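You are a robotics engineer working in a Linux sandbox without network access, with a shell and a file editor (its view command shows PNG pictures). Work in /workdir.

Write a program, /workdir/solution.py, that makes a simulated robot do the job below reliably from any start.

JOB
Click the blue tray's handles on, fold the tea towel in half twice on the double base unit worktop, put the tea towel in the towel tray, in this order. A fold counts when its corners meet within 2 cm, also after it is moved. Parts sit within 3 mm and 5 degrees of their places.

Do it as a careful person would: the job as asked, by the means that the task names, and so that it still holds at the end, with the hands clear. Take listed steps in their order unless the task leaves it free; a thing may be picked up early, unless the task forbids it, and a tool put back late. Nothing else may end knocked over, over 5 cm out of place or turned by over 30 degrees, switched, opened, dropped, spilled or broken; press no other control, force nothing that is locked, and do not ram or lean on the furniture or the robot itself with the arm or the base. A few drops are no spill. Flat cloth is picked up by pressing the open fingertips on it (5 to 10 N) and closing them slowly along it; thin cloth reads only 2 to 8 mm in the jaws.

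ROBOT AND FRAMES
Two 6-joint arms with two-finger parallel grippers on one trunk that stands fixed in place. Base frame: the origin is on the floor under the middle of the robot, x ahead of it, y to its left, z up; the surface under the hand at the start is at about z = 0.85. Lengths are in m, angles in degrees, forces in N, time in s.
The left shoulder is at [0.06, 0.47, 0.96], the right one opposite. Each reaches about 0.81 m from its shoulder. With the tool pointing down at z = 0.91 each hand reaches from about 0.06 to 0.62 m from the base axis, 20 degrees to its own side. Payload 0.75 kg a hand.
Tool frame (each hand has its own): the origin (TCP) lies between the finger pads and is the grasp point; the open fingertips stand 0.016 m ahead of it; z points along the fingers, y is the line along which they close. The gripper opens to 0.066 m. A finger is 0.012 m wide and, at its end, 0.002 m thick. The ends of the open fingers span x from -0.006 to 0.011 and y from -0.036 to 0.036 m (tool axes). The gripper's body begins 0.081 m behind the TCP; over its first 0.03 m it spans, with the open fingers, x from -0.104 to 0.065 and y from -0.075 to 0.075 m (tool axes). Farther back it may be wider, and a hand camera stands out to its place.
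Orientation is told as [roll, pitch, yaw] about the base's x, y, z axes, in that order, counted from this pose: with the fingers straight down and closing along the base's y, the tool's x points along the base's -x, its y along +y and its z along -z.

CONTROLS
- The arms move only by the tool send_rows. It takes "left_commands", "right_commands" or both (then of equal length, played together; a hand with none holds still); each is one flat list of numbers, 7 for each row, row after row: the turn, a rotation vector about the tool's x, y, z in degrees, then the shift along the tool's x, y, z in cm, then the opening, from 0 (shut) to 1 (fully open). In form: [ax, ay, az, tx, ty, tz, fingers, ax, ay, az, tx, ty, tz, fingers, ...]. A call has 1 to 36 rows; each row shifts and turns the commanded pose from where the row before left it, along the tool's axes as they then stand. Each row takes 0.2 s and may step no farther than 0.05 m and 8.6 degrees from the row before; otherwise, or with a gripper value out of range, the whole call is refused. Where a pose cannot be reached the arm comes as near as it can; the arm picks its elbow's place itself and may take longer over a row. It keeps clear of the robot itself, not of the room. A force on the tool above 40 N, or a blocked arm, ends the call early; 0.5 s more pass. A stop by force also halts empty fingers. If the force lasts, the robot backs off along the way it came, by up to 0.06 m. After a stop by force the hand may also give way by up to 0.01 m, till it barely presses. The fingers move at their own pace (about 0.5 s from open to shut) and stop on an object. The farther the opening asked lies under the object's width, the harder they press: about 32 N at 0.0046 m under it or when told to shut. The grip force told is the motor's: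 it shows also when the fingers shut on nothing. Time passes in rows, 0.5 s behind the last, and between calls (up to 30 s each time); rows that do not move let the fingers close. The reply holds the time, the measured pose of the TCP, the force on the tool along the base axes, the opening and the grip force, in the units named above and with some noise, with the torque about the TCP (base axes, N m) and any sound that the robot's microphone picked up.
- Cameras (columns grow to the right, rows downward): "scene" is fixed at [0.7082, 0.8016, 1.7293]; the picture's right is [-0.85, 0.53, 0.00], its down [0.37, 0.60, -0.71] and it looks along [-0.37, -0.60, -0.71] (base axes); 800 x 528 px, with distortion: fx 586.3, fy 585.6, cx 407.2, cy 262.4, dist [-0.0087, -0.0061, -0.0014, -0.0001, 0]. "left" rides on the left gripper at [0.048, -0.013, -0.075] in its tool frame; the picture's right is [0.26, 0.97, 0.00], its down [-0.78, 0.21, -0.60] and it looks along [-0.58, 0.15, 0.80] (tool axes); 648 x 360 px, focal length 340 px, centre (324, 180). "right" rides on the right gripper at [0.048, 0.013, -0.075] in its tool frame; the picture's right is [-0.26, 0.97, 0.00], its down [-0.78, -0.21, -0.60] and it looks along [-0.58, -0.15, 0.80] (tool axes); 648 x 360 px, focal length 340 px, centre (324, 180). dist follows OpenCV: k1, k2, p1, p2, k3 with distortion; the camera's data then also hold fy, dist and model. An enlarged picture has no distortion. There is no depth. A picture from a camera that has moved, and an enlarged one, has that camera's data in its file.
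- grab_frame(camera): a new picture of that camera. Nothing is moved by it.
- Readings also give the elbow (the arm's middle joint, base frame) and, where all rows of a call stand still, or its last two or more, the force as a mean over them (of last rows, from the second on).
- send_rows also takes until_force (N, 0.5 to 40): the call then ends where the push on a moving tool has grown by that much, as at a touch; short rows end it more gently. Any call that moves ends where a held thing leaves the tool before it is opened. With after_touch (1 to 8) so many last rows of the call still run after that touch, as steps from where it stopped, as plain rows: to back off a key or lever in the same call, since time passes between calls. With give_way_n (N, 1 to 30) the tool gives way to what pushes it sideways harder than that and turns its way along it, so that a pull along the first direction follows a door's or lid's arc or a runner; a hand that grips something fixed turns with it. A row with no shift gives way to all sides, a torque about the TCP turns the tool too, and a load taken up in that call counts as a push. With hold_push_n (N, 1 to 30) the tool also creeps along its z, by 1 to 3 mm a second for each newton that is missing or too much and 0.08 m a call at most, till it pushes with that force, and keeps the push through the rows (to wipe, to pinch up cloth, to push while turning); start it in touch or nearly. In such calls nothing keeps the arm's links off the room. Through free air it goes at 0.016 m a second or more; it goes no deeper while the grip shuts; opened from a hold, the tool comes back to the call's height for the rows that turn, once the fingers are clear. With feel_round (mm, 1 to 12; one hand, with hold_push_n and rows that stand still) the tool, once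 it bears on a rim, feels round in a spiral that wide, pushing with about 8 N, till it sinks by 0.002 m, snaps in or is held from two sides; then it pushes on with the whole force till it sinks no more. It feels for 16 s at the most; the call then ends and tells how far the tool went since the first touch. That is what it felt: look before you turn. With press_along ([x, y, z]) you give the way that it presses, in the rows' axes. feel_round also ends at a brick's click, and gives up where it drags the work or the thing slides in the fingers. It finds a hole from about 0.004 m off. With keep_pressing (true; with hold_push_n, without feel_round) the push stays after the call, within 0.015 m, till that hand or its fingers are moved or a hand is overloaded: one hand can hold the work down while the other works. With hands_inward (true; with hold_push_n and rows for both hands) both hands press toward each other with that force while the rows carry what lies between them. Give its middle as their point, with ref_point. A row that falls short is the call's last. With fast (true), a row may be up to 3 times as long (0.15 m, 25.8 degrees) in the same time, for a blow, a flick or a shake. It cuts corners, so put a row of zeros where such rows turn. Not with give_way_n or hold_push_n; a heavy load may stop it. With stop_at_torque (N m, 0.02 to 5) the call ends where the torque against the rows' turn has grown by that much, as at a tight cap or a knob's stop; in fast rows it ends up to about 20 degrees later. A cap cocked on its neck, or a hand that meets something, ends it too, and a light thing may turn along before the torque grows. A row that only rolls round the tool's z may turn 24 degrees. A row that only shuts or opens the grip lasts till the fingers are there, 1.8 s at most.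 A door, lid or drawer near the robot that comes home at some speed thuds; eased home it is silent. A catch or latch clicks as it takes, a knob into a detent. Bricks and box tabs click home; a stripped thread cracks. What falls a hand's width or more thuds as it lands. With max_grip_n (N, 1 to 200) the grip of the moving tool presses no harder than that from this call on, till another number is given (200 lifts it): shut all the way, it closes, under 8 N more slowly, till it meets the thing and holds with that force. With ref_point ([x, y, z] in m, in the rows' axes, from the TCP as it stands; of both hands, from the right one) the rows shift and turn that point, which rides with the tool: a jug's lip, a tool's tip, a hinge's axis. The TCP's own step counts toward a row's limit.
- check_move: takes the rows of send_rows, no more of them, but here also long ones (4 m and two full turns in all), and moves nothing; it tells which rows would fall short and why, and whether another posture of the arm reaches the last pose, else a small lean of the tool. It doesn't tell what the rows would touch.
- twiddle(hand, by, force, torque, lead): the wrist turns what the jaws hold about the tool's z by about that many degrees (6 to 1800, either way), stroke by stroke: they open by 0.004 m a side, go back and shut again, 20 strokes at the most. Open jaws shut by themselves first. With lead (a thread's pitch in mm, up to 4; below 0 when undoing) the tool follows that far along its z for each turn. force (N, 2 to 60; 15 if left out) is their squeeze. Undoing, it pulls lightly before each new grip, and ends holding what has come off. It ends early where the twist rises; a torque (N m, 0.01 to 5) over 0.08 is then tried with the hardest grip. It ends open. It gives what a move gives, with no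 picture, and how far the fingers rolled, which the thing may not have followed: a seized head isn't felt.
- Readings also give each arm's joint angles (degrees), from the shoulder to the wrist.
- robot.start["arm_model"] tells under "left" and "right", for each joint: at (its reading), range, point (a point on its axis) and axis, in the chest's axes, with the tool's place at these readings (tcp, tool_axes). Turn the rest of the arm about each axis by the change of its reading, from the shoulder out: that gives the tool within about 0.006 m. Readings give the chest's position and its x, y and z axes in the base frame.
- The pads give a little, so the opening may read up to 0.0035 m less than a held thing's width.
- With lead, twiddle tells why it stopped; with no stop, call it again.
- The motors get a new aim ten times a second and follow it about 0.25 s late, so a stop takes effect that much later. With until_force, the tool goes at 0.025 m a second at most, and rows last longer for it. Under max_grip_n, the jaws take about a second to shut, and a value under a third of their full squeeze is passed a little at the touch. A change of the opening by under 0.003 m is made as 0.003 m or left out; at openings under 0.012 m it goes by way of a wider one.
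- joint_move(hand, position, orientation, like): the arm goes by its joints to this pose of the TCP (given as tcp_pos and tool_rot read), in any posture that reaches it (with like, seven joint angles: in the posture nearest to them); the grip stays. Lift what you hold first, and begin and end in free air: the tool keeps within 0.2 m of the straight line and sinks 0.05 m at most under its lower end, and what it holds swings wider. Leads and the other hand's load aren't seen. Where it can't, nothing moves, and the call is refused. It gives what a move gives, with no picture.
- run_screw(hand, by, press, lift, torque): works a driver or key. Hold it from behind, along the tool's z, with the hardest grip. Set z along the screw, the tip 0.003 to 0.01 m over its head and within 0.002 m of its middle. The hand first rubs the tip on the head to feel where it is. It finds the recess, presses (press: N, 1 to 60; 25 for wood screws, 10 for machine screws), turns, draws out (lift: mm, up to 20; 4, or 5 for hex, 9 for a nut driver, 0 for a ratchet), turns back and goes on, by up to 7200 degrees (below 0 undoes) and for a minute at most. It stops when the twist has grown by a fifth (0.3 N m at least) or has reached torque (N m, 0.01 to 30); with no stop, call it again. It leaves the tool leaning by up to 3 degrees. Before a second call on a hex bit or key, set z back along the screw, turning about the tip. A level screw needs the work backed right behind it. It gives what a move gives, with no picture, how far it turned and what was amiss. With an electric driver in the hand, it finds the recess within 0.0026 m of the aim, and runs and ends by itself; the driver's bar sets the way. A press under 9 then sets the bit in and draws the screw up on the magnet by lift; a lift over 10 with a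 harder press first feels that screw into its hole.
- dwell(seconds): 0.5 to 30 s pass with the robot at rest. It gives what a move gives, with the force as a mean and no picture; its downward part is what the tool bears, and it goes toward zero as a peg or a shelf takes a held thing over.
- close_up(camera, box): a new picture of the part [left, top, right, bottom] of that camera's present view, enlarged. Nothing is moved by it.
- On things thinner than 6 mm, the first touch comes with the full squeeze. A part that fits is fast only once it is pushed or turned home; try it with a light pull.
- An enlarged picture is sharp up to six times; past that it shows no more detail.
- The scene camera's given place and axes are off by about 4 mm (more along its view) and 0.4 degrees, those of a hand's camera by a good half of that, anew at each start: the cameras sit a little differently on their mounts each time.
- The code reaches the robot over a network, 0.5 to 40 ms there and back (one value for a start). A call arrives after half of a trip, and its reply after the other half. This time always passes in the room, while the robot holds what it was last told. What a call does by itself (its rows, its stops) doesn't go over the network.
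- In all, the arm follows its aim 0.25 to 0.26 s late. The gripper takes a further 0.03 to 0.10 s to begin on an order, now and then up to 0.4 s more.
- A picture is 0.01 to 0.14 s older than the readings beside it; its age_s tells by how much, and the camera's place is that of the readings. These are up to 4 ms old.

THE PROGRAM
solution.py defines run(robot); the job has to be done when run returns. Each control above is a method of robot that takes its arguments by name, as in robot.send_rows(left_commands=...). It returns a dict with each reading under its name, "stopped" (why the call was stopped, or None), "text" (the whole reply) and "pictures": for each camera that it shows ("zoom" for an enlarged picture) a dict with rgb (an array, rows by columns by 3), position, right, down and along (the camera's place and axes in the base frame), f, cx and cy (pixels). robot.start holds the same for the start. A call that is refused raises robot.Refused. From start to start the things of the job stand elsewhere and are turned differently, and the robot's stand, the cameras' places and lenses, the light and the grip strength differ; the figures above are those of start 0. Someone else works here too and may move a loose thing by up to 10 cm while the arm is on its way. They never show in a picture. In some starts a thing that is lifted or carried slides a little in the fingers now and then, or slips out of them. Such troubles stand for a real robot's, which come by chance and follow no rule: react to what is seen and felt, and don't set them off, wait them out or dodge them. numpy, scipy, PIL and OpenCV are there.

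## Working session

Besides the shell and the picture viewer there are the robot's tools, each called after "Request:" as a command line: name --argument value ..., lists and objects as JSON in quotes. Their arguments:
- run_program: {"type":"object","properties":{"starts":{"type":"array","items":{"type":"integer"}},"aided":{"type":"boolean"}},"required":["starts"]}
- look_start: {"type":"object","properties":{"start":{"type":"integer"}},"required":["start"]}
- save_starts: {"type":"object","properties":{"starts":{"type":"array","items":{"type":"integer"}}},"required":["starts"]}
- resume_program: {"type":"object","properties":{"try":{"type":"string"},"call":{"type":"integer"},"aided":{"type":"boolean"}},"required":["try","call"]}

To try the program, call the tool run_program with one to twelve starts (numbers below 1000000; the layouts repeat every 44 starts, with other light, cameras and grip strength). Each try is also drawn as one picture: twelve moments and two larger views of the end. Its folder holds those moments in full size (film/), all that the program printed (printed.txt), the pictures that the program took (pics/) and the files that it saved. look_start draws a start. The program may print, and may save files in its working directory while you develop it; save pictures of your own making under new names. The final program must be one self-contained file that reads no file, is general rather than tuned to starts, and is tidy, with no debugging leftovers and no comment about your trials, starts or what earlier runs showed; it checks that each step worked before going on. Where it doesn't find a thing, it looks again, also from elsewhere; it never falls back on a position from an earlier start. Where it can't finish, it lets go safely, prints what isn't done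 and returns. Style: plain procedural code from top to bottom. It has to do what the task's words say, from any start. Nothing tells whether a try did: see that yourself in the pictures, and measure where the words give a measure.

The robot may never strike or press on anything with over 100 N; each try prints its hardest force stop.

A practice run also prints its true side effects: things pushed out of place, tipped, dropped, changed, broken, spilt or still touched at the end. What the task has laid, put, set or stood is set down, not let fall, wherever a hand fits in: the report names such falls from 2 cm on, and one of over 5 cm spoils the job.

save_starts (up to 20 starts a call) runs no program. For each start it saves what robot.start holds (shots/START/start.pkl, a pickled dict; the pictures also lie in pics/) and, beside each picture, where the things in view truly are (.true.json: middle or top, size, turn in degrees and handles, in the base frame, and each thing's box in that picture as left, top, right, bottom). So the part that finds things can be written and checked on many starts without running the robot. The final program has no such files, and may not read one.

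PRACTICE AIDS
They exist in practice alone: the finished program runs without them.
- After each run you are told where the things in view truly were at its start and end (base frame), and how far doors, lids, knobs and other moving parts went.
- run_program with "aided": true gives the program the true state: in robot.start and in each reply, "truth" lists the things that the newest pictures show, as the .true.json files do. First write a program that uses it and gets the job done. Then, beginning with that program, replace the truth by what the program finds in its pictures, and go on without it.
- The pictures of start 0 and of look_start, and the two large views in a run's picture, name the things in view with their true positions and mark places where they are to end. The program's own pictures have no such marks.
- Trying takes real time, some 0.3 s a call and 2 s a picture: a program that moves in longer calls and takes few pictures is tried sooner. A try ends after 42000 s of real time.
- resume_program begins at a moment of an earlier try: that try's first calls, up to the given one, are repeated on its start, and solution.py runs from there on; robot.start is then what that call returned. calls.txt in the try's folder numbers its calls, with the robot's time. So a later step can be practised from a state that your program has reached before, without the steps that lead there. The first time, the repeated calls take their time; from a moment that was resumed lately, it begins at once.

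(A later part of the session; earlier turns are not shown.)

```bash
cd /workdir; cat src/b_see.py src/c_fold.py
```

```text
# ---------------------------------------------------------------- pictures

def eye(picture):
    return np.array(picture['position']), Rot.from_matrix(np.transpose([picture['right'], picture['down'], picture['along']])).as_matrix()


def project(picture, points, camera):
    d = (np.asarray(points) - camera[0]) @ camera[1]
    return d[..., :2] / np.maximum(d[..., 2:], 1e-3) * picture['f'] + [picture['cx'] - 0.5, picture['cy'] - 0.5]


def rays(picture, pixels):
    return np.c_[(pixels + 0.5 - [picture['cx'], picture['cy']]) / picture['f'], np.ones(len(pixels))]


def hand_view(robot, hand):
    reply = robot.grab_frame(camera=hand)
    keep(TAG[0], reply, hand)  #DEV
    return reply['pictures'][hand], within(pose(hand), mount[hand])


def scene_view(robot, middle, radius):
    """An enlarged picture of what lies within the radius."""
    whole = robot.start['pictures']['scene']
    height, breadth = whole['rgb'].shape[:2]
    ring = project(whole, [flat(middle) + radius * way(a) + z * UP for a in range(0, 360, 30) for z in (0, 0.04)], eye(whole))
    box = np.clip([ring.min(0), ring.max(0)], [[0, 0], [40, 40]], [[breadth - 40, height - 40], [breadth, height]])
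    reply = robot.close_up(camera='scene', box=[int(v) for v in box.ravel()])
    keep(TAG[0], reply, 'zoom')  #DEV
    return reply['pictures']['zoom'], eye(reply['pictures']['zoom'])


def colours(picture):
    """How blue each pixel is beside the picture's white, and how light."""
    rgb = cv2.GaussianBlur(picture['rgb'].astype(np.float32), (0, 0), 0.8)
    blue, light = (rgb[..., 2] - rgb[..., 0]) / (rgb[..., 2] + rgb[..., 0] + 30), rgb.max(2)
    pale = (light > 60) & (np.abs(blue) < 0.15)
    return blue - (np.median(blue[pale]) if pale.any() else 0), light


def finger_mount(hand, pictures):
    """The hand camera's pose on the tool, corrected by where it sees the open fingertips."""
    light = cv2.GaussianBlur(np.max([picture['rgb'].max(2) for picture in pictures], 0), (0, 0), 0.7)
    (place, axes), ends, seen = mount[hand], [], []
    for y, pointing in ((-SIDE[hand] * JAW / 2, [SIDE[hand], -1]), (SIDE[hand] * JAW / 2, [-0.2 * SIDE[hand], -1])):
        ends.append([FINGER_EDGE, y, TIP[2]])
        left, top = np.int32(project(pictures[0], ends[-1], mount[hand])) - 45
        window = light[top:top + 90, left:left + 90]
        dark = np.argwhere(window <= np.mean(np.percentile(window, [5, 60])))[:, ::-1]
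        seen.append(dark[np.argsort(dark @ pointing)[-2:]].mean(0) + [left, top])
    fit = least_squares(lambda shift: np.r_[(project(pictures[0], ends, (place + shift / 1000, axes)) - seen).ravel(), shift / 4], np.zeros(3))
    return (place + fit.x / 1000, axes) if fit.cost < 25 else (place, axes)


# ---------------------------------------------------------------- seeing the towel
# A layer is the pose of the towel's flat cut, mirrored where the cloth is folded over.
# In the cut, x runs from the near to the far edge and y from the right to the left edge.

NEAR_LEFT, NEAR_RIGHT, FAR_RIGHT, FAR_LEFT = CORNERS = np.array([[-0.15, 0.19], [-0.15, -0.1735], [0.15, -0.19], [0.15, 0.1735]])
BOWS = CubicSpline(np.linspace(0, 1, 11), np.transpose([
    [0, 0, 11, 21, 18, 14, 14, 13, 3, -4, 0], [0, 8, 11, 12, 19, 22, 14, 3, 1, 4, 0],
    [0, -7, -12, -12, -10, -10, -14, -18, -16, -9, 0], [0, 1, 3, -1, -8, -14, -12, -6, -1, 0, 0]]) / 1000)
STRIPES = [(u - 0.0152, u + 0.0152, 0, 1) for u in (0.087, 0.147, 0.856, 0.916)] + [(0, 1, v - 0.0075, v + 0.0075) for v in (0.093, 0.911)]
GRAIN, SPAN = 0.0005, 0.3
PLY = 0.002


def cloth(u, v):
    """The cut's point at u (0 left to 1 right) and v (0 near to 1 far)."""
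    u, v = np.broadcast_arrays(u, v)
    plain = np.stack([(1 - u) * (1 - v), u * (1 - v), u * v, (1 - u) * v], -1) @ CORNERS
    return plain + np.stack([(1 - v) * BOWS(u)[..., 0] + v * BOWS(u)[..., 1], (1 - u) * BOWS(v)[..., 2] + u * BOWS(v)[..., 3]], -1)


def border(u0, u1, v0, v1):
    u, v = np.linspace(u0, u1, 40), np.linspace(v0, v1, 40)
    return np.vstack([cloth(u, v0), cloth(u1, v), cloth(u[::-1], v1), cloth(u0, v[::-1])])


def stripe_map():
    """For each spot of the cut its distance from the blue stripes, below 0 within them."""
    size = int(2 * SPAN / GRAIN)
    blue = np.zeros((size, size), np.uint8)
    for stripe in STRIPES:
        cv2.fillPoly(blue, [np.int32(np.round((border(*stripe)[:, ::-1] + SPAN) / GRAIN * 16))], 1, shift=4)
    signed = cv2.distanceTransform(1 - blue, cv2.DIST_L2, 5) - cv2.distanceTransform(blue, cv2.DIST_L2, 5)
    return cv2.GaussianBlur(signed, (0, 0), 1) * GRAIN


PATTERN = stripe_map()


def off_stripes(spots, order=1):
    return map_coordinates(PATTERN, np.moveaxis((spots + SPAN) / GRAIN, -1, 0), order=order, mode='nearest')


def on(layer, spots):
    """Where spots of the cut lie in the room."""
    return layer[0] + np.asarray(spots) @ layer[1][:, :2].T


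def spot_of(layer, point):
    return (point - layer[0]) @ layer[1][:, :2]


def stripe_marks(picture):
    """Pixels within blue, pixels that are pale, and pixels on a border of blue to pale."""
    blue, light = colours(picture)
    is_blue = np.uint8((blue > 0.13) & (light > 30))
    pale = np.uint8((blue < 0.07) & (light > 48))
    ring = np.ones((3, 3), np.uint8)
    rim = (is_blue > cv2.erode(is_blue, ring)) & (cv2.dilate(pale, ring, iterations=3) > 0) & (cv2.dilate(np.uint8(light < 40), ring, iterations=2) == 0)
    rows, columns = np.nonzero(rim)
    slope = np.stack(np.gradient(blue)[::-1], -1)[rows, columns]
    steep = np.maximum(np.linalg.norm(slope, axis=1), 0.02)
    edge = np.c_[columns, rows] - slope / steep[:, None] * np.clip((blue[rows, columns] - 0.16) / steep, -1, 1)[:, None]
    return np.argwhere(is_blue)[:, ::-1], np.argwhere(pale[::2, ::2])[:, ::-1] * 2, edge


def match_stripes(picture, camera, layer, pivot, shown, spread):
    """Shift and turn the camera about the pivot, by about the spread, till the stripes fit the layer.

    shown tells which spots of the cut to go by. Gives the camera's pose and the share of the stripes' borders that fits."""
    riding = relative((pivot, np.eye(3)), camera)

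    def moved(change):
        return within(twisted((pivot, np.eye(3)), change * spread), riding)

    def spots(directions, change):
        p, R = relative(layer, moved(change))
        d = directions @ R.T
        return p[:2] + d[:, :2] * (p[2] / np.maximum(-d[:, 2], 0.02))[:, None]

    def pick(pixels, change, margin, count):
        directions = rays(picture, pixels)
        at = spots(directions, change)
        directions = directions[shown(at) & (np.abs(at) < CORNERS.max(0) + 0.025 + margin).all(1)]
        return directions[::len(directions) // count + 1]

    blue, pale, edge = stripe_marks(picture)
    wide = 2.5 * spread[0]
    blue, pale = pick(blue, np.zeros(6), wide / 2, 400), pick(pale, np.zeros(6), wide / 2, 700)
    if len(blue) < 30 or len(pale) < 30:
        return camera, 0.
    grid = np.linspace(-2.5, 2.5, 2 * int(wide / 0.004) + 3)
    shifts = np.stack(np.meshgrid(grid, grid), -1).reshape(-1, 2)
    slid = (shifts * spread[:2] @ layer[1][:2, :2])[:, None]
    guesses = []
    for rise in (-1.4, -0.7, 0, 0.7, 1.4) if spread[2] > 0.0025 else (0,):
        for spin in np.linspace(-2, 2, 2 * int(spread[5] / 0.02) + 3):
            change = np.array([0, 0, rise, 0, 0, spin])
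            cost = np.clip(off_stripes(spots(blue, change) + slid, 0) / 0.006, 0, 1).mean(1)
            cost += 3 * np.clip(-off_stripes(spots(pale, change) + slid, 0) / 0.003, 0, 1).mean(1)
            cost += 0.01 * ((shifts ** 2).sum(1) + change @ change)
            guesses.append((cost.min(), np.r_[shifts[cost.argmin()], change[2:]]))
    best = (-np.inf, camera, 0.)
    for _, change in sorted(guesses, key=lambda guess: guess[0])[:3]:
        for tolerance in (4, 2, 1):
            marks = pick(edge, change, 0, 700)
            if len(marks) < 40:
                break
            blur = 0.0008 + 2 * np.linalg.norm(spots(marks + [0, 1 / picture['f'], 0], change) - spots(marks, change), axis=1)

            def misfit(change):
                miss = off_stripes(spots(marks, change)) / blur / tolerance
                return np.r_[np.sign(miss) * np.sqrt(np.log1p(miss ** 2) * 100 / len(marks)), change]

            change = least_squares(misfit, change, max_nfev=25).x
        else:
            share = np.mean(np.abs(off_stripes(spots(marks, change))) < 1.5 * blur)
            merit = share - 0.01 * change @ change - 3 * np.mean(off_stripes(spots(pale, change)) < -0.002)
            best = max(best, (merit, moved(change), share), key=lambda fit: fit[0])
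    return best[1:]


def locate(view, layer, focus, shown, shift, spin, height=0.):
    """The layer, moved to where the view shows its stripes, and the share of them that fits."""
    picture, camera = view
    spread = np.array([shift, shift, height + 1e-5, 8 * height + 1e-5, 8 * height + 1e-5, np.radians(spin)])
    fitted, share = match_stripes(picture, camera, layer, on(layer, focus), shown, spread)
    seen = within(camera, relative(fitted, layer))
    axes = turn(UP, heading(seen[1][:, 0]) - heading(layer[1][:, 0])) @ layer[1]
    dev_draw(picture, fitted, layer, shown, share)  #DEV
    return (on(seen, focus) - axes[:, :2] @ focus, axes), share


def around(focus, radius):
    return lambda spots: np.linalg.norm(spots - focus, axis=1) < radius


def everywhere(spots):
    return np.ones(len(spots), bool)


def near_half(spots):
    return spots[:, 0] < -0.02


# ---------------------------------------------------------------- calibration

def side_on(hand, tilt, roll, yaw=0):
    """Tool axes with the jaws along the heading yaw, the fingers tilted inward and rolled forward."""
    return turn(UP, yaw) @ turn(Y, -roll) @ lean(-90 * SIDE[hand], tilt)


def calibrate(robot, towel):
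    """Learn the arms' flaws from how the hand cameras see the flat towel."""
    def over(x, y, z, tilts, roll):
        return {hand: (*reaching(hand, flat(towel[0]) + [x, y * SIDE[hand], z], side_on(hand, tilts[hand], roll)), 1.) for hand in HANDS}

    first, second = FIRST_TILT, {hand: 25 for hand in HANDS}
    start = {hand: (*reaching(hand, flat(towel[0]) + [-0.12, 0.13 * SIDE[hand], 0.14], lean(-40 * SIDE[hand], 0)), 1.) for hand in HANDS}
    tour = [[start], [over(-0.13, 0.145, 0.09, first, 0)], [over(-0.17, 0.145, 0.13, first, 45), over(-0.17, 0.145, 0.065, first, 45)],
            [over(-0.17, 0.1, 0.065, second, 45)], [over(-0.14, 0.11, 0.16, second, 45), over(0, 0.145, 0.14, first, 0)],
            [over(0.07, 0.145, 0.06, first, 0)], [over(0.07, 0.085, 0.05, second, 0)]]
    looks = {hand: [] for hand in HANDS}
    for legs in tour:
        move(robot, *legs)
        for hand in HANDS:
            looks[hand].append((hand_view(robot, hand)[0], reading(hand), forward(hand, joints(hand))[1]))
    weight = 1 / np.r_[[0.0015] * 3, np.radians([0.6] * 3)]
    for hand in HANDS:
        mount[hand] = finger_mount(hand, [picture for picture, _, _ in looks[hand]])
        for spread in ([0.012, 0.012, 0.007, 0.05, 0.05, 0.05], [0.004, 0.004, 0.003, 0.02, 0.02, 0.02]):
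            A, b = [np.diag(1 / DOUBT)], [np.zeros(len(DOUBT))]
            for picture, read, J in looks[hand]:
                guess = twisted(read, effects(read, J) @ flaws[hand])
                camera, share = match_stripes(picture, within(guess, mount[hand]), towel, guess[0], everywhere, np.array(spread))
                seen = twist(read, within(camera, relative(mount[hand], (np.zeros(3), np.eye(3)))))
                log('   cal', hand, round(share, 2), mm(seen[:3]), mm(seen[:3] - twist(read, guess)[:3]))  #DEV
                if share > 0.65:
                    A.append(effects(read, J) * weight[:, None])
                    b.append(seen * weight)
                    if spread[0] > 0.01:
                        flaws[hand] = np.linalg.lstsq(np.vstack(A), np.concatenate(b), rcond=None)[0]
            flaws[hand] = np.linalg.lstsq(np.vstack(A), np.concatenate(b), rcond=None)[0]
        wanted[hand] = pose(hand)
        if len(A) < 5:
            return False
    return True


# ---------------------------------------------------------------- handling the cloth

FIRST_TILT = {'left': -15, 'right': 10}
SECOND_TILT = {'left': 33, 'right': 30}
PRESS_YAW = {'left': -20, 'right': 115}
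SCOOP_ROLL = 40
OVERHANG = 0.018


def slide(robot, layer, spots, goal):
    """Press a fingertip of each hand on its spot of the layer and slide the cloth, kept taut, till the layer lies at the goal."""
    spin = wrap(heading(goal[1][:, 0]) - heading(layer[1][:, 0]))
    pivot = np.mean(list(spots.values()), 0)
    start, end = flat(on(layer, pivot)), flat(on(goal, pivot))

    def place(spot, s):
        arm = turn(UP, spin * s) @ (flat(on(layer, spot)) - start)
        return start + (end - start) * [s, s * s, 0] + arm + unit(arm) * P['taut'] * min(1, 5 * s) * abs(spin) / 90

    def leg(s, z, force=0):
        poses = {}
        for hand, spot in spots.items():
            point = place(spot, s)
            out = unit(point - SHOULDER[hand])
            axes = turn(np.cross(out, UP), 12) @ lean(PRESS_YAW[hand] + spin * s / 4, 0)
            push = force * (P['mu'] * unit(point - place(spot, s - 0.05)) - UP if s else -UP)
            poses[hand] = (*pressed(hand, reaching(hand, point + z * UP, axes), push), 0.)
        return poses

    move(robot, leg(0, 0.12), leg(0, 0.025))
    move(robot, leg(0, 0.003, 5), step=0.012, touching=True)
    missed = {hand: flat(tip(hand)) - place(spot, 0) for hand, spot in spots.items()}
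    show('pressed')  #DEV
    count = 3 + int(max(np.linalg.norm(place(spot, 1) - place(spot, 0)) for spot in spots.values()) / 0.015)
    move(robot, *[leg(s, 0.003, 5) for s in np.linspace(0, 1, count)[1:]], touching=True)
    for _ in range(2):
        short = {hand: place(spot, 1) + turn(UP, spin) @ missed[hand] - flat(tip(hand)) for hand, spot in spots.items()}
        log('   short', mm(short['left']), mm(short['right']))  #DEV
        if max(np.linalg.norm(v) for v in short.values()) > 0.003:
            move(robot, {hand: (wanted[hand][0] + short[hand], wanted[hand][1]) for hand in spots}, touching=True)
    here = {hand: pose(hand) for hand in spots}
    move(robot, here, *[{hand: reaching(hand, tip(hand) + z * UP, here[hand][1]) for hand in spots} for z in (0.01, 0.04)], step=0.015)


def scoop_pose(hand, point, tilt, x, z, gap):
    """The pose with the lower fingertip so far ahead of and above the point."""
    return (*at_tip(point + [x, 0, z] + turn(Y, -SCOOP_ROLL) @ X * gap / 2, side_on(hand, tilt, SCOOP_ROLL)), gap / JAW)


def face_edge(robot, points, tilts):
    """Bring the open hands before the points on the worktop's edge."""
    move(robot, *[{hand: scoop_pose(hand, point + wide * SIDE[hand] * Y, tilts[hand], -0.038, z, JAW) for hand, point in points.items()}
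                  for z, wide in ((0.13, 0.02), (0.012, 0))])


def scoop(robot, points, tilts):
    """Pass the lower fingers under the overhanging cloth and shut the jaws on it. Tells whether all hold it."""
    def leg(x, z, gap):
        return {hand: scoop_pose(hand, point, tilts[hand], x, z, gap) for hand, point in points.items()}

    move(robot, leg(-0.038, -0.02, JAW), leg(-0.01, -0.021, JAW), step=0.02)
    show('under')  #DEV
    move(robot, leg(-0.007, -0.008, JAW), leg(-0.006, 0.01, JAW), leg(P['deep'], 0.013, JAW), step=0.008)
    show('lifted')  #DEV
    gaps = [JAW, 0.058, 0.05, 0.042, 0.034, 0.026, 0.018, 0.018]
    play(robot, {hand: [(*leg(P['deep'], 0.013, gap)[hand][:2], before / JAW) for before, gap in zip(gaps, gaps[1:])] for hand in points})
    show('narrow')  #DEV
    jaws(robot, points, 0, 5, max_grip_n=25)
    show('shut')  #DEV
    wanted.update({hand: (pose(hand)[0], wanted[hand][1]) for hand in points})
    return all(0.0006 < width(hand) < 0.011 for hand in points)


def mirror(a, b):
    """The reflection that lays a on b."""
    n = unit(b - a)
    return n * (n @ (a + b)), np.eye(3) - 2 * np.outer(n, n)


def first_crease(towel):
    """The reflection that brings both near corners as close to the far ones as the skew cut allows."""
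    n = towel[1] @ way(CREASE_SLANT)
    return mirror(towel[0] - n, towel[0] + n)


CREASE_SLANT = -1.1


def arc(starts, goals, tilts, yaw, s, z, roll):
    return {hand: reaching(hand, flat(starts[hand] + s * (goals[hand] - starts[hand])) + z * UP, side_on(hand, tilts[hand], roll, yaw * s)) for hand in starts}


def carry_over(robot, starts, goals, tilts, yaw):
    """Take the held edge over the rest of the cloth, to a little short of its goal."""
    length = np.mean([np.linalg.norm(flat(goals[hand]) - flat(starts[hand])) for hand in starts])
    path = [(0.04, 0.1, SCOOP_ROLL), (0.2, 0.24, SCOOP_ROLL), (0.3, 0.33, 30), (0.4, 0.42, 14), (0.5, 0.46, 0), (0.62, 0.41, 0), (0.78, 0.25, 0), (1 - 0.03 / length, 0.04 / length, 0)]
    return move(robot, *[arc(starts, goals, tilts, yaw, s, z * length, roll) for s, z, roll in path], step=0.022)


def lay_down(robot, goals, tilts, yaw, floor):
    """Set the held edge down, let go and smooth the ends that were in the jaws."""
    ahead = way(yaw)

    def leg(x, z, gap):
        return {hand: (*reaching(hand, flat(goal) + (x + gap / 2) * ahead + (floor + z) * UP, side_on(hand, tilts[hand], 0, yaw)), gap / JAW) for hand, goal in goals.items()}

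    move(robot, leg(-0.012, P['h'] + 0.014, 0), step=0.01)
    move(robot, leg(0, P['h'], 0), step=0.006)
    show('down')  #DEV
    DEV['rel'] = {hand: tip(hand) for hand in goals}; DEV['down'] = look_truth(robot, 'down')  #DEV
    jaws(robot, goals, 0.014, 4)
    DEV['open'] = look_truth(robot, 'open')  #DEV
    move(robot, leg(P['away'], P['h'] + 0.035, 0.014), step=0.008)
    move(robot, shifted(goals, 0.03 * UP))


def crease_yaw(crease):
    """How far a fold turns the jaws that took the cloth at the worktop's edge."""
    return heading(-crease[1] @ X)


def fold_once(robot, towel, edge):
    own, far = {'left': NEAR_LEFT, 'right': NEAR_RIGHT}, {'left': FAR_LEFT, 'right': FAR_RIGHT}

    def takes(layers):
        return {hand: np.array([edge, on(layers[hand], own[hand])[1] - 0.015 * SIDE[hand], TOP]) for hand in HANDS}

    face_edge(robot, takes({hand: towel for hand in HANDS}), FIRST_TILT)
    ends = {}
    for hand in HANDS:
        TAG[0] = 'take1'  #DEV
        ends[hand], share = locate(hand_view(robot, hand), towel, own[hand], around(own[hand], 0.12), 0.006, 2, 0.002)
        log('LOOK take1', hand, round(share, 2), 'vs scene', mm(on(ends[hand], own[hand]) - on(towel, own[hand])), 'vs truth', mm(on(ends[hand], own[hand]) - true_corners()[HANDS.index(hand)]))  #DEV
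    held = scoop(robot, takes(ends), FIRST_TILT)
    grips = {hand: spot_of(ends[hand], tip(hand)) for hand in HANDS}
    c = look_truth(robot, 'scooped')  #DEV
    for i, hand in enumerate(HANDS): log('TAB1', hand, 'expected', mm(own[hand] - grips[hand]), 'true (x y z tool)', mm((c[i] - tip(hand)) @ pose(hand)[1]))  #DEV
    starts = {hand: tip(hand) for hand in HANDS}
    crease = first_crease(towel)
    goals = {hand: on(within(crease, towel), grips[hand]) for hand in HANDS}
    carry_over(robot, starts, goals, FIRST_TILT, crease_yaw(crease))
    c1 = look_truth(robot, 'hover1')  #DEV
    lows = {}
    for hand in HANDS:
        TAG[0] = 'land1'  #DEV
        before = spot_of(towel, tip(hand))[0] + 0.004
        lows[hand], share = locate(hand_view(robot, hand), towel, far[hand], lambda spots: around(far[hand], 0.2)(spots) & (spots[:, 0] > before), 0.005, 2, 0.001)
        log('LOOK land1', hand, round(share, 2), 'moved', mm(on(lows[hand], far[hand]) - on(towel, far[hand])), 'vs truth', mm(on(lows[hand], far[hand]) - c1[3 - HANDS.index(hand)]))  #DEV
        goals[hand] = goals[hand] + on(lows[hand], far[hand]) - on(towel, far[hand]) - P['short'] * X
    lay_down(robot, goals, FIRST_TILT, crease_yaw(crease), 0.002)
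    park(robot)
    c2 = look_truth(robot, 'fold1')  #DEV
    for i, hand in enumerate(HANDS):  #DEV
        log('RES1', hand, 'miss', mm(c2[i] - c2[3 - i]), 'landing', mm(c2[i] - DEV['rel'][hand] - within(crease, towel)[1][:, :2] @ (own[hand] - grips[hand]))[:2], 'at open', mm(c2[i] - DEV['open'][i]), 'hand', mm(DEV['rel'][hand] - goals[hand]), 'low moved', mm(c1[3 - i] - c[3 - i])[:2], mm(c2[3 - i] - c1[3 - i])[:2])  #DEV
    top = within(crease, towel)
    return (top[0] + PLY * UP, top[1]), {hand: on(lows[hand], far[hand]) for hand in HANDS}


def strip_goal(top, crease_end, edge, y):
    """The upper layer, turned so that the strip points away from the robot with its right end over the worktop's edge."""
    across = top[1][:, :2] @ (crease_end - NEAR_RIGHT)
    axes = turn(UP, P['across'] - heading(across)) @ top[1]
    corner = np.array([edge - P['over2'], y - 0.075, top[0][2]])
    return corner - axes[:, :2] @ NEAR_RIGHT, axes


def fold_again(robot, top, under, edge):
    crease_end = cloth(1, 0.49)
    inward = {'right': NEAR_RIGHT + [0.013, 0], 'left': crease_end - [0.014, 0]}

    def takes(layers):
        return {hand: np.array([edge, on(layers[hand], inward[hand])[1], TOP]) for hand in HANDS}

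    face_edge(robot, takes({hand: top for hand in HANDS}), SECOND_TILT)
    TAG[0] = 'take2'; c = true_corners()  #DEV
    ends = {}
    for hand in HANDS:
        ends[hand], share = locate(hand_view(robot, hand), top, inward[hand], lambda spots: around(inward[hand], 0.12)(spots) & near_half(spots), 0.006, 3, 0.003)
        log('LOOK take2', hand, round(share, 2), 'vs scene', mm(on(ends[hand], inward[hand]) - on(top, inward[hand])), 'vs truth', mm(on(ends[hand], NEAR_RIGHT) - c[1]), 'under', mm(on(ends[hand], under['right']) - c[2]))  #DEV
    held = scoop(robot, takes(ends), SECOND_TILT)
    starts = {hand: tip(hand) for hand in HANDS}
    c0 = look_truth(robot, 'scooped2')  #DEV
    log('TAB2 expected', mm(on(ends['right'], NEAR_RIGHT) - tip('right')), mm(on(ends['right'], under['right']) - tip('right')), 'true (tool)', mm((c0[1:3] - tip('right')) @ pose('right')[1]))  #DEV
    back = (0.215 - starts['right'][0]) * X
    move(robot, shifted(HANDS, back + 0.005 * UP), step=0.015)
    starts = {hand: start + back for hand, start in starts.items()}
    ends['right'] = ends['right'][0] + back, ends['right'][1]
    TAG[0] = 'far2'  #DEV
    end = top[0] + back, top[1]
    end, share = locate(scene_view(robot, on(end, NEAR_LEFT + [0.04, -0.04]), 0.14), end, NEAR_LEFT, lambda spots: around(NEAR_LEFT, 0.11)(spots) & near_half(spots), 0.015, 5)
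    c = true_corners(); log('DRAWN', mm(back), round(share, 2), 'vs rigid', mm(on(end, NEAR_LEFT) - on(top, NEAR_LEFT) - back), 'vs truth', mm(on(end, NEAR_LEFT) - c[0]), 'under', mm(on(end, under['left']) - c[3]))  #DEV
    pair, target = on(ends['right'], (NEAR_RIGHT + under['right']) / 2), on(end, (NEAR_LEFT + under['left']) / 2)
    crease = mirror(pair, target)
    goals = {hand: crease[0] + crease[1] @ starts[hand] for hand in HANDS}
    carry_over(robot, starts, goals, SECOND_TILT, crease_yaw(crease))
    c1 = look_truth(robot, 'hover2')  #DEV
    TAG[0] = 'land2'  #DEV
    before = spot_of(end, tip('right'))[1] + 0.004
    shifts = []
    for hand in HANDS:
        seen, share = locate(hand_view(robot, hand), end, NEAR_LEFT, lambda spots: around(NEAR_LEFT, 0.14)(spots) & near_half(spots) & (spots[:, 1] > before), 0.006, 3, 0.002)
        log('LOOK land2', hand, round(share, 2), 'moved', mm(on(seen, NEAR_LEFT) - on(end, NEAR_LEFT)), 'vs truth', mm(on(seen, NEAR_LEFT) - c1[0]))  #DEV
        if share > 0.8 and hand == 'right':
            shifts.append((on(seen, NEAR_LEFT) - on(end, NEAR_LEFT)) * [1, 1, 0])
    shift = shifts[-1] if shifts else np.zeros(3)
    goals = {hand: goal + shift - P['short2'] * X for hand, goal in goals.items()}
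    lay_down(robot, goals, SECOND_TILT, crease_yaw(crease), 0.005)
    park(robot)
    c2 = look_truth(robot, 'fold2')  #DEV
    log('RES2 max %.0f' % (1000 * np.linalg.norm(c2[:, None] - c2, axis=2).max()), mm(c2 - c2.mean(0)), 'miss', mm(c2[1:3].mean(0) - c2[[0, 3]].mean(0)))  #DEV
    log('RES2 landing', mm(c2[1:3].mean(0) - DEV['rel']['right'] - crease[1] @ (pair - starts['right']))[:2], 'at open', mm((c2 - DEV['open'])[1:3]), 'hand', mm(DEV['rel']['right'] - goals['right']), 'low moved', mm((c1 - c)[[0, 3], :2]), mm((c2 - c1)[[0, 3], :2]))  #DEV
```

```bash
cd /workdir; cat src/y_run.py src/z_dev.py; cat dry.py; cat vis.py; cat kp.py; nproc
```

```text
def true_layer(c):
    m = c[:, :2].mean(0); H = CORNERS.T @ (c[:, :2] - m)
    return np.r_[m, TOP + PLY], turn(UP, np.degrees(np.arctan2(H[0, 1] - H[1, 0], H[0, 0] + H[1, 1])))


def run(robot):
    begin(robot); v = variant()
    P.update(h=(0.004, 0.010)[v % 2], away=(0.025, 0.008)[v // 2 % 2], taut=(0.003, 0.006)[v // 4 % 2], mu=0.4, deep=0.004, short=0.003, short2=0.003, across=93, over2=0.012, spots=dict(left=np.array([-0.06, 0.1]), right=np.array([-0.08, -0.115])))
    P.update(eval(os.environ.get('PP', '{}')))
    log('P', P)
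    park(robot)
    towel = true_layer(true_corners())
    towel, share = locate(scene_view(robot, towel[0], 0.28), towel, np.zeros(2), everywhere, 0.01, 1.5)
    DEV['offset'] = (towel[0] - true_layer(true_corners())[0]) * [1, 1, 0]
    edge = truth('double base unit worktop')[0]['top'][0] - 0.35 + DEV['offset'][0]
    log('offset', mm(DEV['offset']), share)
    TAG[0] = 'cal'
    log('calibrated', calibrate(robot, towel))
    right = on(towel, NEAR_RIGHT)[1]
    if v == 0 and hasattr(robot, 'check_move'):
        rows, last = [], aim['left']
        for z in (0.15, 0, -0.01, -0.02, -0.03, -0.04, -0.05, -0.06):
            p, R, _ = scoop_pose('left', np.array([0.248, 0.07, TOP]), 33, -0.038, z, JAW); sh, sp = relative(last, (p, R)); last = p, R
            rows += [float(x) for x in np.r_[Rot.from_matrix(sp).as_rotvec(degrees=True), sh * 100, 1]]
        log('PROBE', robot.check_move(left_commands=rows)['text'])
    goal = np.array([edge - OVERHANG + 0.15, towel[0][1] - 0.01, TOP + PLY]), np.eye(3)
    for attempt in range(3):
        slide(robot, towel, {'left': NEAR_LEFT + [0.055, -0.07], 'right': NEAR_RIGHT + [0.055, 0.06]}, goal)
        park(robot); TAG[0] = 'slid'
        towel, share = locate(scene_view(robot, goal[0], 0.28), goal, np.zeros(2), everywhere, 0.008, 2)
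        over = edge - on(towel, CORNERS[:2])[:, 0]
        log('SLID', round(share, 2), mm(over), 'true', mm(edge - true_corners()[:2, 0]), 'z', mm(true_corners()[:2, 2] - TOP))
        if np.abs(over - OVERHANG).max() < 0.005: break
    top, lows = fold_once(robot, towel, edge)
    TAG[0] = 'strip'
    view = scene_view(robot, on(top, [-0.075, 0]), 0.24)
    top, share = locate(view, top, np.array([-0.1, 0]), near_half, 0.008, 2)
    under = {}
    for i, hand in enumerate(HANDS):
        end, share = locate(view, top, CORNERS[i], lambda spots: around(CORNERS[i], 0.1)(spots) & near_half(spots), 0.005, 3)
        under[hand] = spot_of(end, lows[hand])
        log('LOOK strip', hand, round(share, 2), 'vs rigid', mm(on(end, CORNERS[i]) - on(top, CORNERS[i])), 'vs truth', mm(on(end, CORNERS[i]) - true_corners()[i]))
    goal = strip_goal(top, cloth(1, 0.49), edge, max(0, right + 0.11))
    for attempt in range(3):
        slide(robot, top, P['spots'], goal)
        park(robot); TAG[0] = 'turned'
        view = scene_view(robot, on(goal, [-0.075, 0]), 0.24)
        top, share = locate(view, goal, np.array([-0.1, 0]), near_half, 0.012, 4)
        top, share2 = locate(view, top, np.array([-0.075, -0.17]), lambda spots: near_half(spots) & (spots[:, 1] < -0.06), 0.005, 3)
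        ends = np.array([NEAR_RIGHT, cloth(1, 0.49)]); c = true_corners()
        log('TURNED', round(share, 2), round(share2, 2), 'off', mm(on(top, ends) - on(goal, ends)), 'true over', mm(edge - c[1:3, 0]), 'z', mm(c[1:3, 2] - TOP), 'pairs', mm(c[0] - c[3]), mm(c[1] - c[2]))
        if np.abs((on(top, ends) - on(goal, ends))[:, 0]).max() < 0.005: break
    fold_again(robot, top, under, edge)


# ---- dev helpers
import os, re, pickle
LOGF, KEPT, TAG, DEV, P = [], [], ['start'], {}, {}
def log(*a):
    if not LOGF: LOGF.append(open('log.txt', 'w'))
    np.set_printoptions(precision=4, suppress=True, linewidth=200)
    print('%.1f' % state.get('time', 0), *a, file=LOGF[0], flush=True)
def extra(): return ' | '.join(l for l in state['text'].split('\n') if not l.startswith(('left_', 'right_', 'left joints', 'right joints', 'chest', 'time')))
def mm(x): return np.round(np.asarray(x) * 1000).astype(int).tolist()
def show(tag, hands=HANDS):
    log('  ', tag, *['%s err %s F %s w %.4f' % (h[0], mm(tip(h) - wanted[h][0] - wanted[h][1] @ TIP), np.round(state[h + '_contact_force']).astype(int).tolist(), width(h)) for h in hands], extra())
def variant(): return int(re.search(r'start(\d+)', os.getcwd()).group(1)) // 44
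def truth(name): return [t for t in state.get('truth', []) if t['name'] == name]
def keep(tag, r, cam):
    pic = r['pictures'][cam]
    cv2.imwrite('k%03d_%s_%s.png' % (len(KEPT), tag, cam[0]), np.asarray(pic['rgb'])[..., ::-1])
    camera = eye(pic) if cam == 'zoom' else within(pose(cam), mount[cam])
    KEPT.append(dict(tag=tag, cam=cam, camera=camera, pic={k: v for k, v in pic.items() if k != 'rgb'}, truth=r.get('truth'), flaws=dict(flaws), mount=dict(mount), offset=DEV.get('offset'), state={k: v for k, v in state.items() if k not in ('pictures', 'truth', 'arm_model', 'text')}))
    pickle.dump((state['arm_model'], KEPT), open('kept.pkl', 'wb'))
    if r.get('truth'): state['truth'] = r['truth'] + [t for t in state.get('truth', []) if t['name'] not in {u['name'] for u in r['truth']}]
def true_corners():
    t = truth('tea towel')
    return np.array(t[0]['own_corners']) + DEV.get('offset', 0) if t else np.zeros((4, 3))
def look_truth(robot, tag):
    if 'truth' not in state: return np.zeros((4, 3))
    TAG[0] = tag; scene_view(robot, true_corners().mean(0), 0.26)
    return true_corners()
def dev_draw(pic, camera, layer, shown, share):
    im = np.array(pic['rgb'][..., ::-1])
    for st in STRIPES + [(0, 1, 0, 1)]:
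        b = border(*st); W = on(layer, b); ok = shown(b)
        for p, u, k in zip(W, project(pic, W, camera), ok):
            if (p - camera[0]) @ camera[1][:, 2] > 0.02 and np.abs(u).max() < 3000: cv2.circle(im, (int(round(u[0])), int(round(u[1]))), 1, (0, 0, 255) if k else (0, 200, 255), -1)
    cv2.putText(im, '%.2f' % share, (5, im.shape[0] - 8), 0, 0.7, (0, 255, 0), 2)
    cv2.imwrite('f%03d_%s.jpg' % (len(KEPT) - 1, TAG[0]), im)
"""Kinematic dry run: no physics, checks reach, row limits and clearances."""
import pickle,sys,os,json,numpy as np,importlib,traceback
from scipy.spatial.transform import Rotation as Rot
from scipy.spatial import cKDTree
import lay
class Refused(Exception): pass
def inverse(S,h,p,R,q):
    q,read,J=S.follow(h,np.array(q,float),(p,R));lim=np.array(S.state['arm_model'][h]['range'])
    if np.linalg.norm(read[0]-p)>1e-3 or (q<lim[:,0]-1e-6).any() or (q>lim[:,1]+1e-6).any(): return None
    return q
def grid(*r,s=0.012): return np.stack(np.meshgrid(*[np.linspace(a,b,max(2,int((b-a)/s)+1)) for a,b in r]),-1).reshape(-1,3)
BODY=np.vstack([grid((-.025,.025),(-.075,.075),(-.115,-.081)),grid((.02,.065),(-.03,.03),(-.11,-.065)),grid((-.112,-.03),(-.04,.04),(-.135,-.08)),grid((-.035,.035),(-.035,.035),(-.24,-.11))])
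def cloud(p,R,g):
    f=[[x*(1 if z>-.02 else 2),s*(g*.033+(0.003 if z>-0.01 else 0.015)),z] for s in(1,-1) for x in(-.006,.011) for z in np.linspace(-.08,.0155,9)]
    return np.vstack([BODY,f])@R.T+p
class Dry:
    Refused=Refused
    def __init__(s,start,S):
        os.chdir('/workdir');s.S=S;s.start=pickle.load(open(f'/workdir/shots/{start%44}/start.pkl','rb'));s.T=lay.things(start%44)
        s.start['truth']=list(v for k,v in s.T.items() if k!='handles')+list(s.T.get('handles',{}).values())
        s.r={k:v for k,v in s.start.items() if k not in('pictures',)};s.r['stopped']=None;s.r['text']='';s.n=0;s.g={'left':1,'right':1};s.worst={}
        w=np.array(s.T['double base unit worktop']['top']);s.w=w
        s.bowl=w[:2]+[-0.168,0.205];s.caddy=w[:2]+[0.132,0.195];s.roll=w[:2]+[0.252,-0.035];s.kettle=w[:2]+[0.10,-0.565]
        t=s.T['towel tray'];s.tray=np.array(t['centre']),S.turn(S.UP,t['yaw'])
    def note(s,kind,d,lim):
        if d<lim:
            k=(kind,s.where)
            s.worst[k]=min(s.worst.get(k,9),d)
    def send_rows(s,**k):
        S=s.S;s.n+=1;s.r['text']=''
        s.where='#%d '%s.n+'/'.join('%s:%d'%(f.name,f.lineno) for f in traceback.extract_stack() if f.filename.endswith('solution.py') and f.name not in('send','play','move','run','jaws')) or 'run'
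        cur={h:[np.array(s.r[h+'_tcp_pos']),Rot.from_euler('xyz',s.r[h+'_tool_rot'],degrees=True).as_matrix()@S.DOWN,np.array(s.r[h+'_joint angles'])] for h in S.HANDS}
        rows={h:np.reshape(k[h+'_commands'],(-1,7)) for h in S.HANDS if h+'_commands' in k};n=len(list(rows.values())[0]);assert n<=36
        for i in range(n):
            for h in rows:
                row=rows[h][i];p,R,q=cur[h]
                if np.linalg.norm(row[:3])>8.6 or np.linalg.norm(row[3:6])>5 or not 0<=row[6]<=1: print('ROW LIMIT',s.where,h,row)
                p=p+R@row[3:6]/100;R=R@Rot.from_rotvec(row[:3],degrees=True).as_matrix();s.g[h]=row[6]
                q2=inverse(S,h,p,R,q)
                if q2 is None or q2[3]>168: s.note('UNREACHABLE '+h,-1,0)
                else: s.note('singular '+h,abs(q2[5])/1000,0.011);q=q2
                cur[h]=[p,R,q]
            C={h:cloud(*cur[h][:2],s.g[h]) for h in S.HANDS}
            s.note('hands',cKDTree(C['left']).query(C['right'])[0].min(),0.02)
            for h in rows:
                c=C[h]
                for name,ctr,r,top in(('bowl',s.bowl,0.125,0.974),('caddy',s.caddy,0.12,1.045),('roll',s.roll,0.06,1.08),('kettle',s.kettle,0.09,1.09)):
                    rr=r if name!='bowl' else 0.125*np.sqrt(np.clip(0.25+0.75*(c[:,2]-0.85)/0.124,0.01,1))
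                    s.note(name+' '+h,np.maximum(np.linalg.norm(c[:,:2]-ctr,axis=1)-rr,c[:,2]-top).min(),0.02)
                if 'handle' not in s.where and 'tray' not in s.where:
                    l=(c-s.tray[0])@s.tray[1];s.note('tray '+h,np.minimum(np.max([np.abs(l[:,0])-.118,np.abs(l[:,1])-.105,c[:,2]-.89],0),np.max([np.abs(l[:,0])-.138,np.abs(l[:,1])-.03,c[:,2]-.937],0)).min(),0.02)
                b=c[:len(BODY)];s.note('top '+h,np.maximum(b[:,2]-0.85,s.w[0]-0.35-b[:,0]).min(),0.015)
        if str(s.n) in os.environ.get('DRAW','').split(','):
            import cv2
            im=np.full((600,900,3),255,np.uint8);px=lambda p:(int(450-p[1]*1000),int(750-p[0]*1000))
            cv2.circle(im,px(s.bowl),125,(0,0,0));cv2.line(im,px([s.w[0]-.35,1]),px([s.w[0]-.35,-1]),(0,0,0))
            for a,b in((.118,.105),(.138,.03)): cv2.polylines(im,[np.array([px(s.tray[0]+s.tray[1]@[i*a,j*b,0]) for i,j in((1,1),(1,-1),(-1,-1),(-1,1))])],True,(255,0,0))
            for h in S.HANDS:
                for p in sorted(C[h],key=lambda p:-p[2]):
                    t=np.clip((p[2]-.85)/.2,0,1);cv2.circle(im,px(p),2,(int(200*t),int(200*t),255) if h=='left' else (int(200*t),160,int(200*t)),-1)
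            cv2.putText(im,s.where,(5,20),0,.6,(0,0,0));cv2.imwrite('/workdir/v/dry%d.png'%s.n,im)
        for h in rows:
            p,R,q=cur[h];s.r[h+'_tcp_pos']=list(p);s.r[h+'_tool_rot']=list(Rot.from_matrix(R@S.DOWN).as_euler('xyz',degrees=True));s.r[h+'_joint angles']=list(q);s.r[h+'_grip_width']=max(0.002,s.g[h]*0.066)
        s.r['time']+=0.5+0.2*n
        return dict(s.r)
    def grab_frame(s,**k): return dict(s.r,pictures=s.start['pictures'])
    def close_up(s,**k): return dict(s.r,pictures={'zoom':s.start['pictures']['scene']})
def stub(S):
    S.keep=lambda *a:None;S.locate=lambda view,layer,*a:(layer,1.);S.match_stripes=lambda p,c,*a:(c,1.);S.finger_mount=lambda h,p:S.mount[h];S.FRICTION=S.FRICTION*0;S.STIFF=S.STIFF*1e3
if __name__=='__main__':
    for st in map(int,sys.argv[1:]):
        os.chdir('/workdir');import solution;importlib.reload(solution);rb=Dry(st,solution);stub(solution)
        if hasattr(solution,'dry_stub'): solution.dry_stub(rb)
        os.makedirs(f'/tmp/d_start{st}',exist_ok=True);os.chdir(f'/tmp/d_start{st}');solution.run(rb);print('--',st,'calls',rb.n,'t %.0f'%rb.r['time'])
        for (kind,where),d in rb.worst.items(): print('    %s %.0f %s'%(kind,d*1000,where))
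import numpy as np, cv2, json
from PIL import Image
from scipy.spatial.transform import Rotation as Rot
from scipy.ndimage import map_coordinates
def load(path):
    j=json.load(open(path[:-4]+'.json'))
    p={k:(np.array(v) if isinstance(v,list) else v) for k,v in j.items()}
    p['rgb']=np.array(Image.open(path).convert('RGB'));return p
def T(R,p):
    M=np.eye(4);M[:3,:3]=R;M[:3,3]=p;return M
def camT(pic):
    R=np.array([pic['right'],pic['down'],pic['along']]).T
    u,_,v=np.linalg.svd(R)
    return T(u@v,pic['position'])
def Rz(d): return Rot.from_euler('z',d,degrees=True).as_matrix()
def app(M,P): return P@M[:3,:3].T+M[:3,3]
def pix(pic,Pc):
    z=np.maximum(Pc[...,2],1e-3)
    return np.stack([pic['cx']+pic['f']*Pc[...,0]/z,pic['cy']+pic.get('fy',pic['f'])*Pc[...,1]/z],-1)-0.5
def box(x0,x1,y0,y1,z0,z1): return np.array([[x,y,z] for x in(x0,x1) for y in(y0,y1) for z in(z0,z1)])
def rrect(a,b,r,z):
    t=np.linspace(0,np.pi/2,5)
    return np.array([[sx*(a-r+r*np.cos(u)),sy*(b-r+r*np.sin(u)),z] for sx in(1,-1) for sy in(1,-1) for u in t])
def tray_parts(s):
    a,b,r,h,lx,ly,lt,lb,tx,tw,tl,tt,ins=s
    parts=[np.vstack([rrect(a,b,r,h),rrect(a-ins,b-ins,r,0.001)])]
    for g in(1,-1):
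        parts.append(box(g*(a-0.002),g*lx,-ly,ly,lb,lt))
        parts.append(np.vstack([box(g*tx-tw,g*tx+tw,-tl,tl,lt,tt-0.003),box(g*tx-tw+0.0015,g*tx+tw-0.0015,-tl+0.0015,tl-0.0015,tt,tt)]))
    return parts
def handle_parts(s):
    w,l,h,u,top,r,bend=s
    parts=[box(-w,w,-l,l,0,h)]
    zc=top-r
    path=[(u,h)]+[(u-bend+bend*np.cos(t),zc-bend+bend*np.sin(t)) for t in np.linspace(0,np.pi/2,4)]
    path=path+[(-y,z) for y,z in path[::-1]]
    ang=np.r_[0,np.linspace(0,np.pi/2,4),np.linspace(np.pi/2,np.pi,4),np.pi]
    t=np.linspace(0,2*np.pi,12,endpoint=False)
    rings=[np.c_[r*np.sin(t),y+r*np.cos(t)*np.cos(a),z+r*np.cos(t)*np.sin(a)] for (y,z),a in zip(path,ang)]
    return parts+[np.vstack(rings[i:i+2]) for i in range(len(rings)-1)]
def outline(parts,eye,step):
    """returns index triples & weights so that the shape can be varied"""
    allp=np.vstack(parts);z=allp.mean(0)-eye
    if eye[2]>allp[:,2].max()+0.02: z=np.array([0,0,-1.])
    z=z/np.linalg.norm(z);x=np.cross(z,[0.31,0.77,0.1]);x/=np.linalg.norm(x);y=np.cross(z,x)
    fl=lambda P:np.c_[(P-eye)@x,(P-eye)@y]/((P-eye)@z)[:,None]*1000
    hulls=[];off=0
    for p in parts:
        q=fl(p).astype(np.float32);i=cv2.convexHull(q,returnPoints=False)[:,0];hulls.append((i+off,q[i]));off+=len(p)
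    A,B,W,K=[],[],[],[]
    for k,(i,q) in enumerate(hulls):
        for a,b in zip(i,np.roll(i,-1)):
            L=np.linalg.norm(allp[a]-allp[b]);n=int(L/step+0.5)
            if n:A+=[a]*n;B+=[b]*n;W+=list((np.arange(n)+.5)/n);K+=[k]*n
    A,B,W,K=map(np.array,(A,B,W,K))
    P=allp[A]*(1-W[:,None])+allp[B]*W[:,None];Q=fl(P);keep=np.ones(len(P),bool)
    for k,(i,q) in enumerate(hulls):
        e=np.roll(q,-1,0)-q;e/=np.linalg.norm(e,axis=1,keepdims=True)+1e-9
        d=e[None,:,0]*(Q[:,None,1]-q[None,:,1])-e[None,:,1]*(Q[:,None,0]-q[None,:,0])
        keep&=~((d.min(1)>0.0)&(K!=k))
    return A[keep],B[keep],W[keep]
def blueness(c): return (c[...,2]-c[...,0])/(c[...,2]+c[...,0]+25)
def find_edges(pic,uv,n,reach,kind):
    img=pic.setdefault('sm',cv2.GaussianBlur(pic['rgb'].astype(np.float32),(0,0),0.7))
    s=np.arange(-reach-3,reach+3.01,0.5)
    g=(uv[:,None]+s[None,:,None]*n[:,None]).astype(np.float32)
    pr=cv2.remap(img,g[...,0],g[...,1],cv2.INTER_LINEAR,borderMode=cv2.BORDER_REPLICATE)
    inn,out=pr[:,:-12],pr[:,12:]
    gr=np.linalg.norm(pr[:,7:-5]-pr[:,5:-7],axis=2)
    bi,bo=blueness(inn),blueness(out)
    if kind=='tray': ok=(bi>0.3)&(bi-bo>0.15)&(out.max(2)>50)
    else: ok=(bo>0.3)&(bo-bi>0.15)&(inn.max(2)>60)
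    pk=np.zeros_like(ok);pk[:,1:-1]=(gr[:,1:-1]>=gr[:,:-2])&(gr[:,1:-1]>gr[:,2:])
    ss=s[6:-6];sc=np.where(ok&pk&(gr>6),np.sqrt(gr)*np.exp(-0.5*(ss/reach)**2),0)
    k=sc.argmax(1);r=np.arange(len(k));good=sc[r,k]>0;k=np.clip(k,1,len(ss)-2)
    a,b,c=gr[r,k-1],gr[r,k],gr[r,k+1]
    return ss[k]+0.25*(a-c)/np.minimum(a-2*b+c,-1e-6)*good,good
def match(pic,parts,M,reach,kind,step):
    eye=np.linalg.inv(M)[:3,3];A,B,W=outline(parts,eye,step);V=np.vstack(parts)
    P=V[A]*(1-W[:,None])+V[B]*W[:,None];Pc=app(M,P)
    uv=pix(pic,Pc);t=pix(pic,app(M,P+(V[B]-V[A])*0.01))-uv;t/=np.linalg.norm(t,axis=1,keepdims=True)+1e-12
    n=np.c_[t[:,1],-t[:,0]];H,Wd=pic['rgb'].shape[:2]
    ins=(Pc[:,2]>0.02)&(uv[:,0]>3)&(uv[:,0]<Wd-4)&(uv[:,1]>3)&(uv[:,1]<H-4)
    A,B,W,uv,n,P=A[ins],B[ins],W[ins],uv[ins],n[ins],P[ins]
    if not len(A): return A,B,W,uv,n,P
    d,good=find_edges(pic,uv,n,reach,kind)
    return A[good],B[good],W[good],(uv+d[:,None]*n)[good],n[good],P[good]
def fit(pic,parts,M,kind,reaches=(30,20,12,8,5,3,3),sig=(0.1,0.03),step=0.002):
    M0=M.copy();piv=np.vstack(parts).mean(0)
    for reach in reaches:
        A,B,W,q,n,P=match(pic,parts,M,reach,kind,step)
        if len(P)<8: return M,0,9
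        for it in range(4):
            Pc=app(M,P);r=((q-pix(pic,Pc))*n).sum(1)
            gp=np.c_[n,-(n*Pc[:,:2]).sum(1)/Pc[:,2]]*pic['f']/Pc[:,2:]
            J=np.c_[np.cross(Pc,gp),gp]
            sc=max(0.5,reach/6);w=1/(1+(r/sc)**2)/sc**2/4
            D=M@np.linalg.inv(M0);e=np.r_[Rot.from_matrix(D[:3,:3]).as_rotvec(),D[:3,3]]
            Lm=np.diag(np.repeat(1/np.array(sig)**2,3))
            x=np.linalg.solve(J.T@(J*w[:,None])+Lm,J.T@(w*r)-Lm@e)
            M=T(Rot.from_rotvec(x[:3]).as_matrix(),x[3:])@M
    return M,int((np.abs(r)<1.5).sum()),float(np.median(np.abs(r)))
def draw(pic,items,scale=1):
    im=cv2.resize(pic['rgb'],None,fx=scale,fy=scale,interpolation=cv2.INTER_CUBIC)
    for parts,M,col in items:
        A,B,W=outline(parts,np.linalg.inv(M)[:3,3],0.0015);V=np.vstack(parts)
        Pc=app(M,V[A]*(1-W[:,None])+V[B]*W[:,None])
        for u,v in (pix(pic,Pc[Pc[:,2]>0.02])+.5)*scale-.5:
            if abs(u)<5000 and abs(v)<5000: cv2.circle(im,(int(round(u)),int(round(v))),1 if scale>1 else 0,col,-1)
    return im
import pickle,glob,cv2,numpy as np
def load(run,s):
    d=f'/workdir/runs/{run}_start{s}';model,K=pickle.load(open(d+'/kept.pkl','rb'))
    for i,k in enumerate(K):
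        k['i']=i;k['file']=glob.glob(d+'/k%03d_*.png'%i)[0]
    return model,K
def pic(k): return dict(k['pic'],rgb=cv2.imread(k['file'])[...,::-1].copy())
def corners(k):
    t=[t for t in k['truth'] or [] if t['name']=='tea towel']
    return np.array(t[0]['own_corners']) if t else None
2
```

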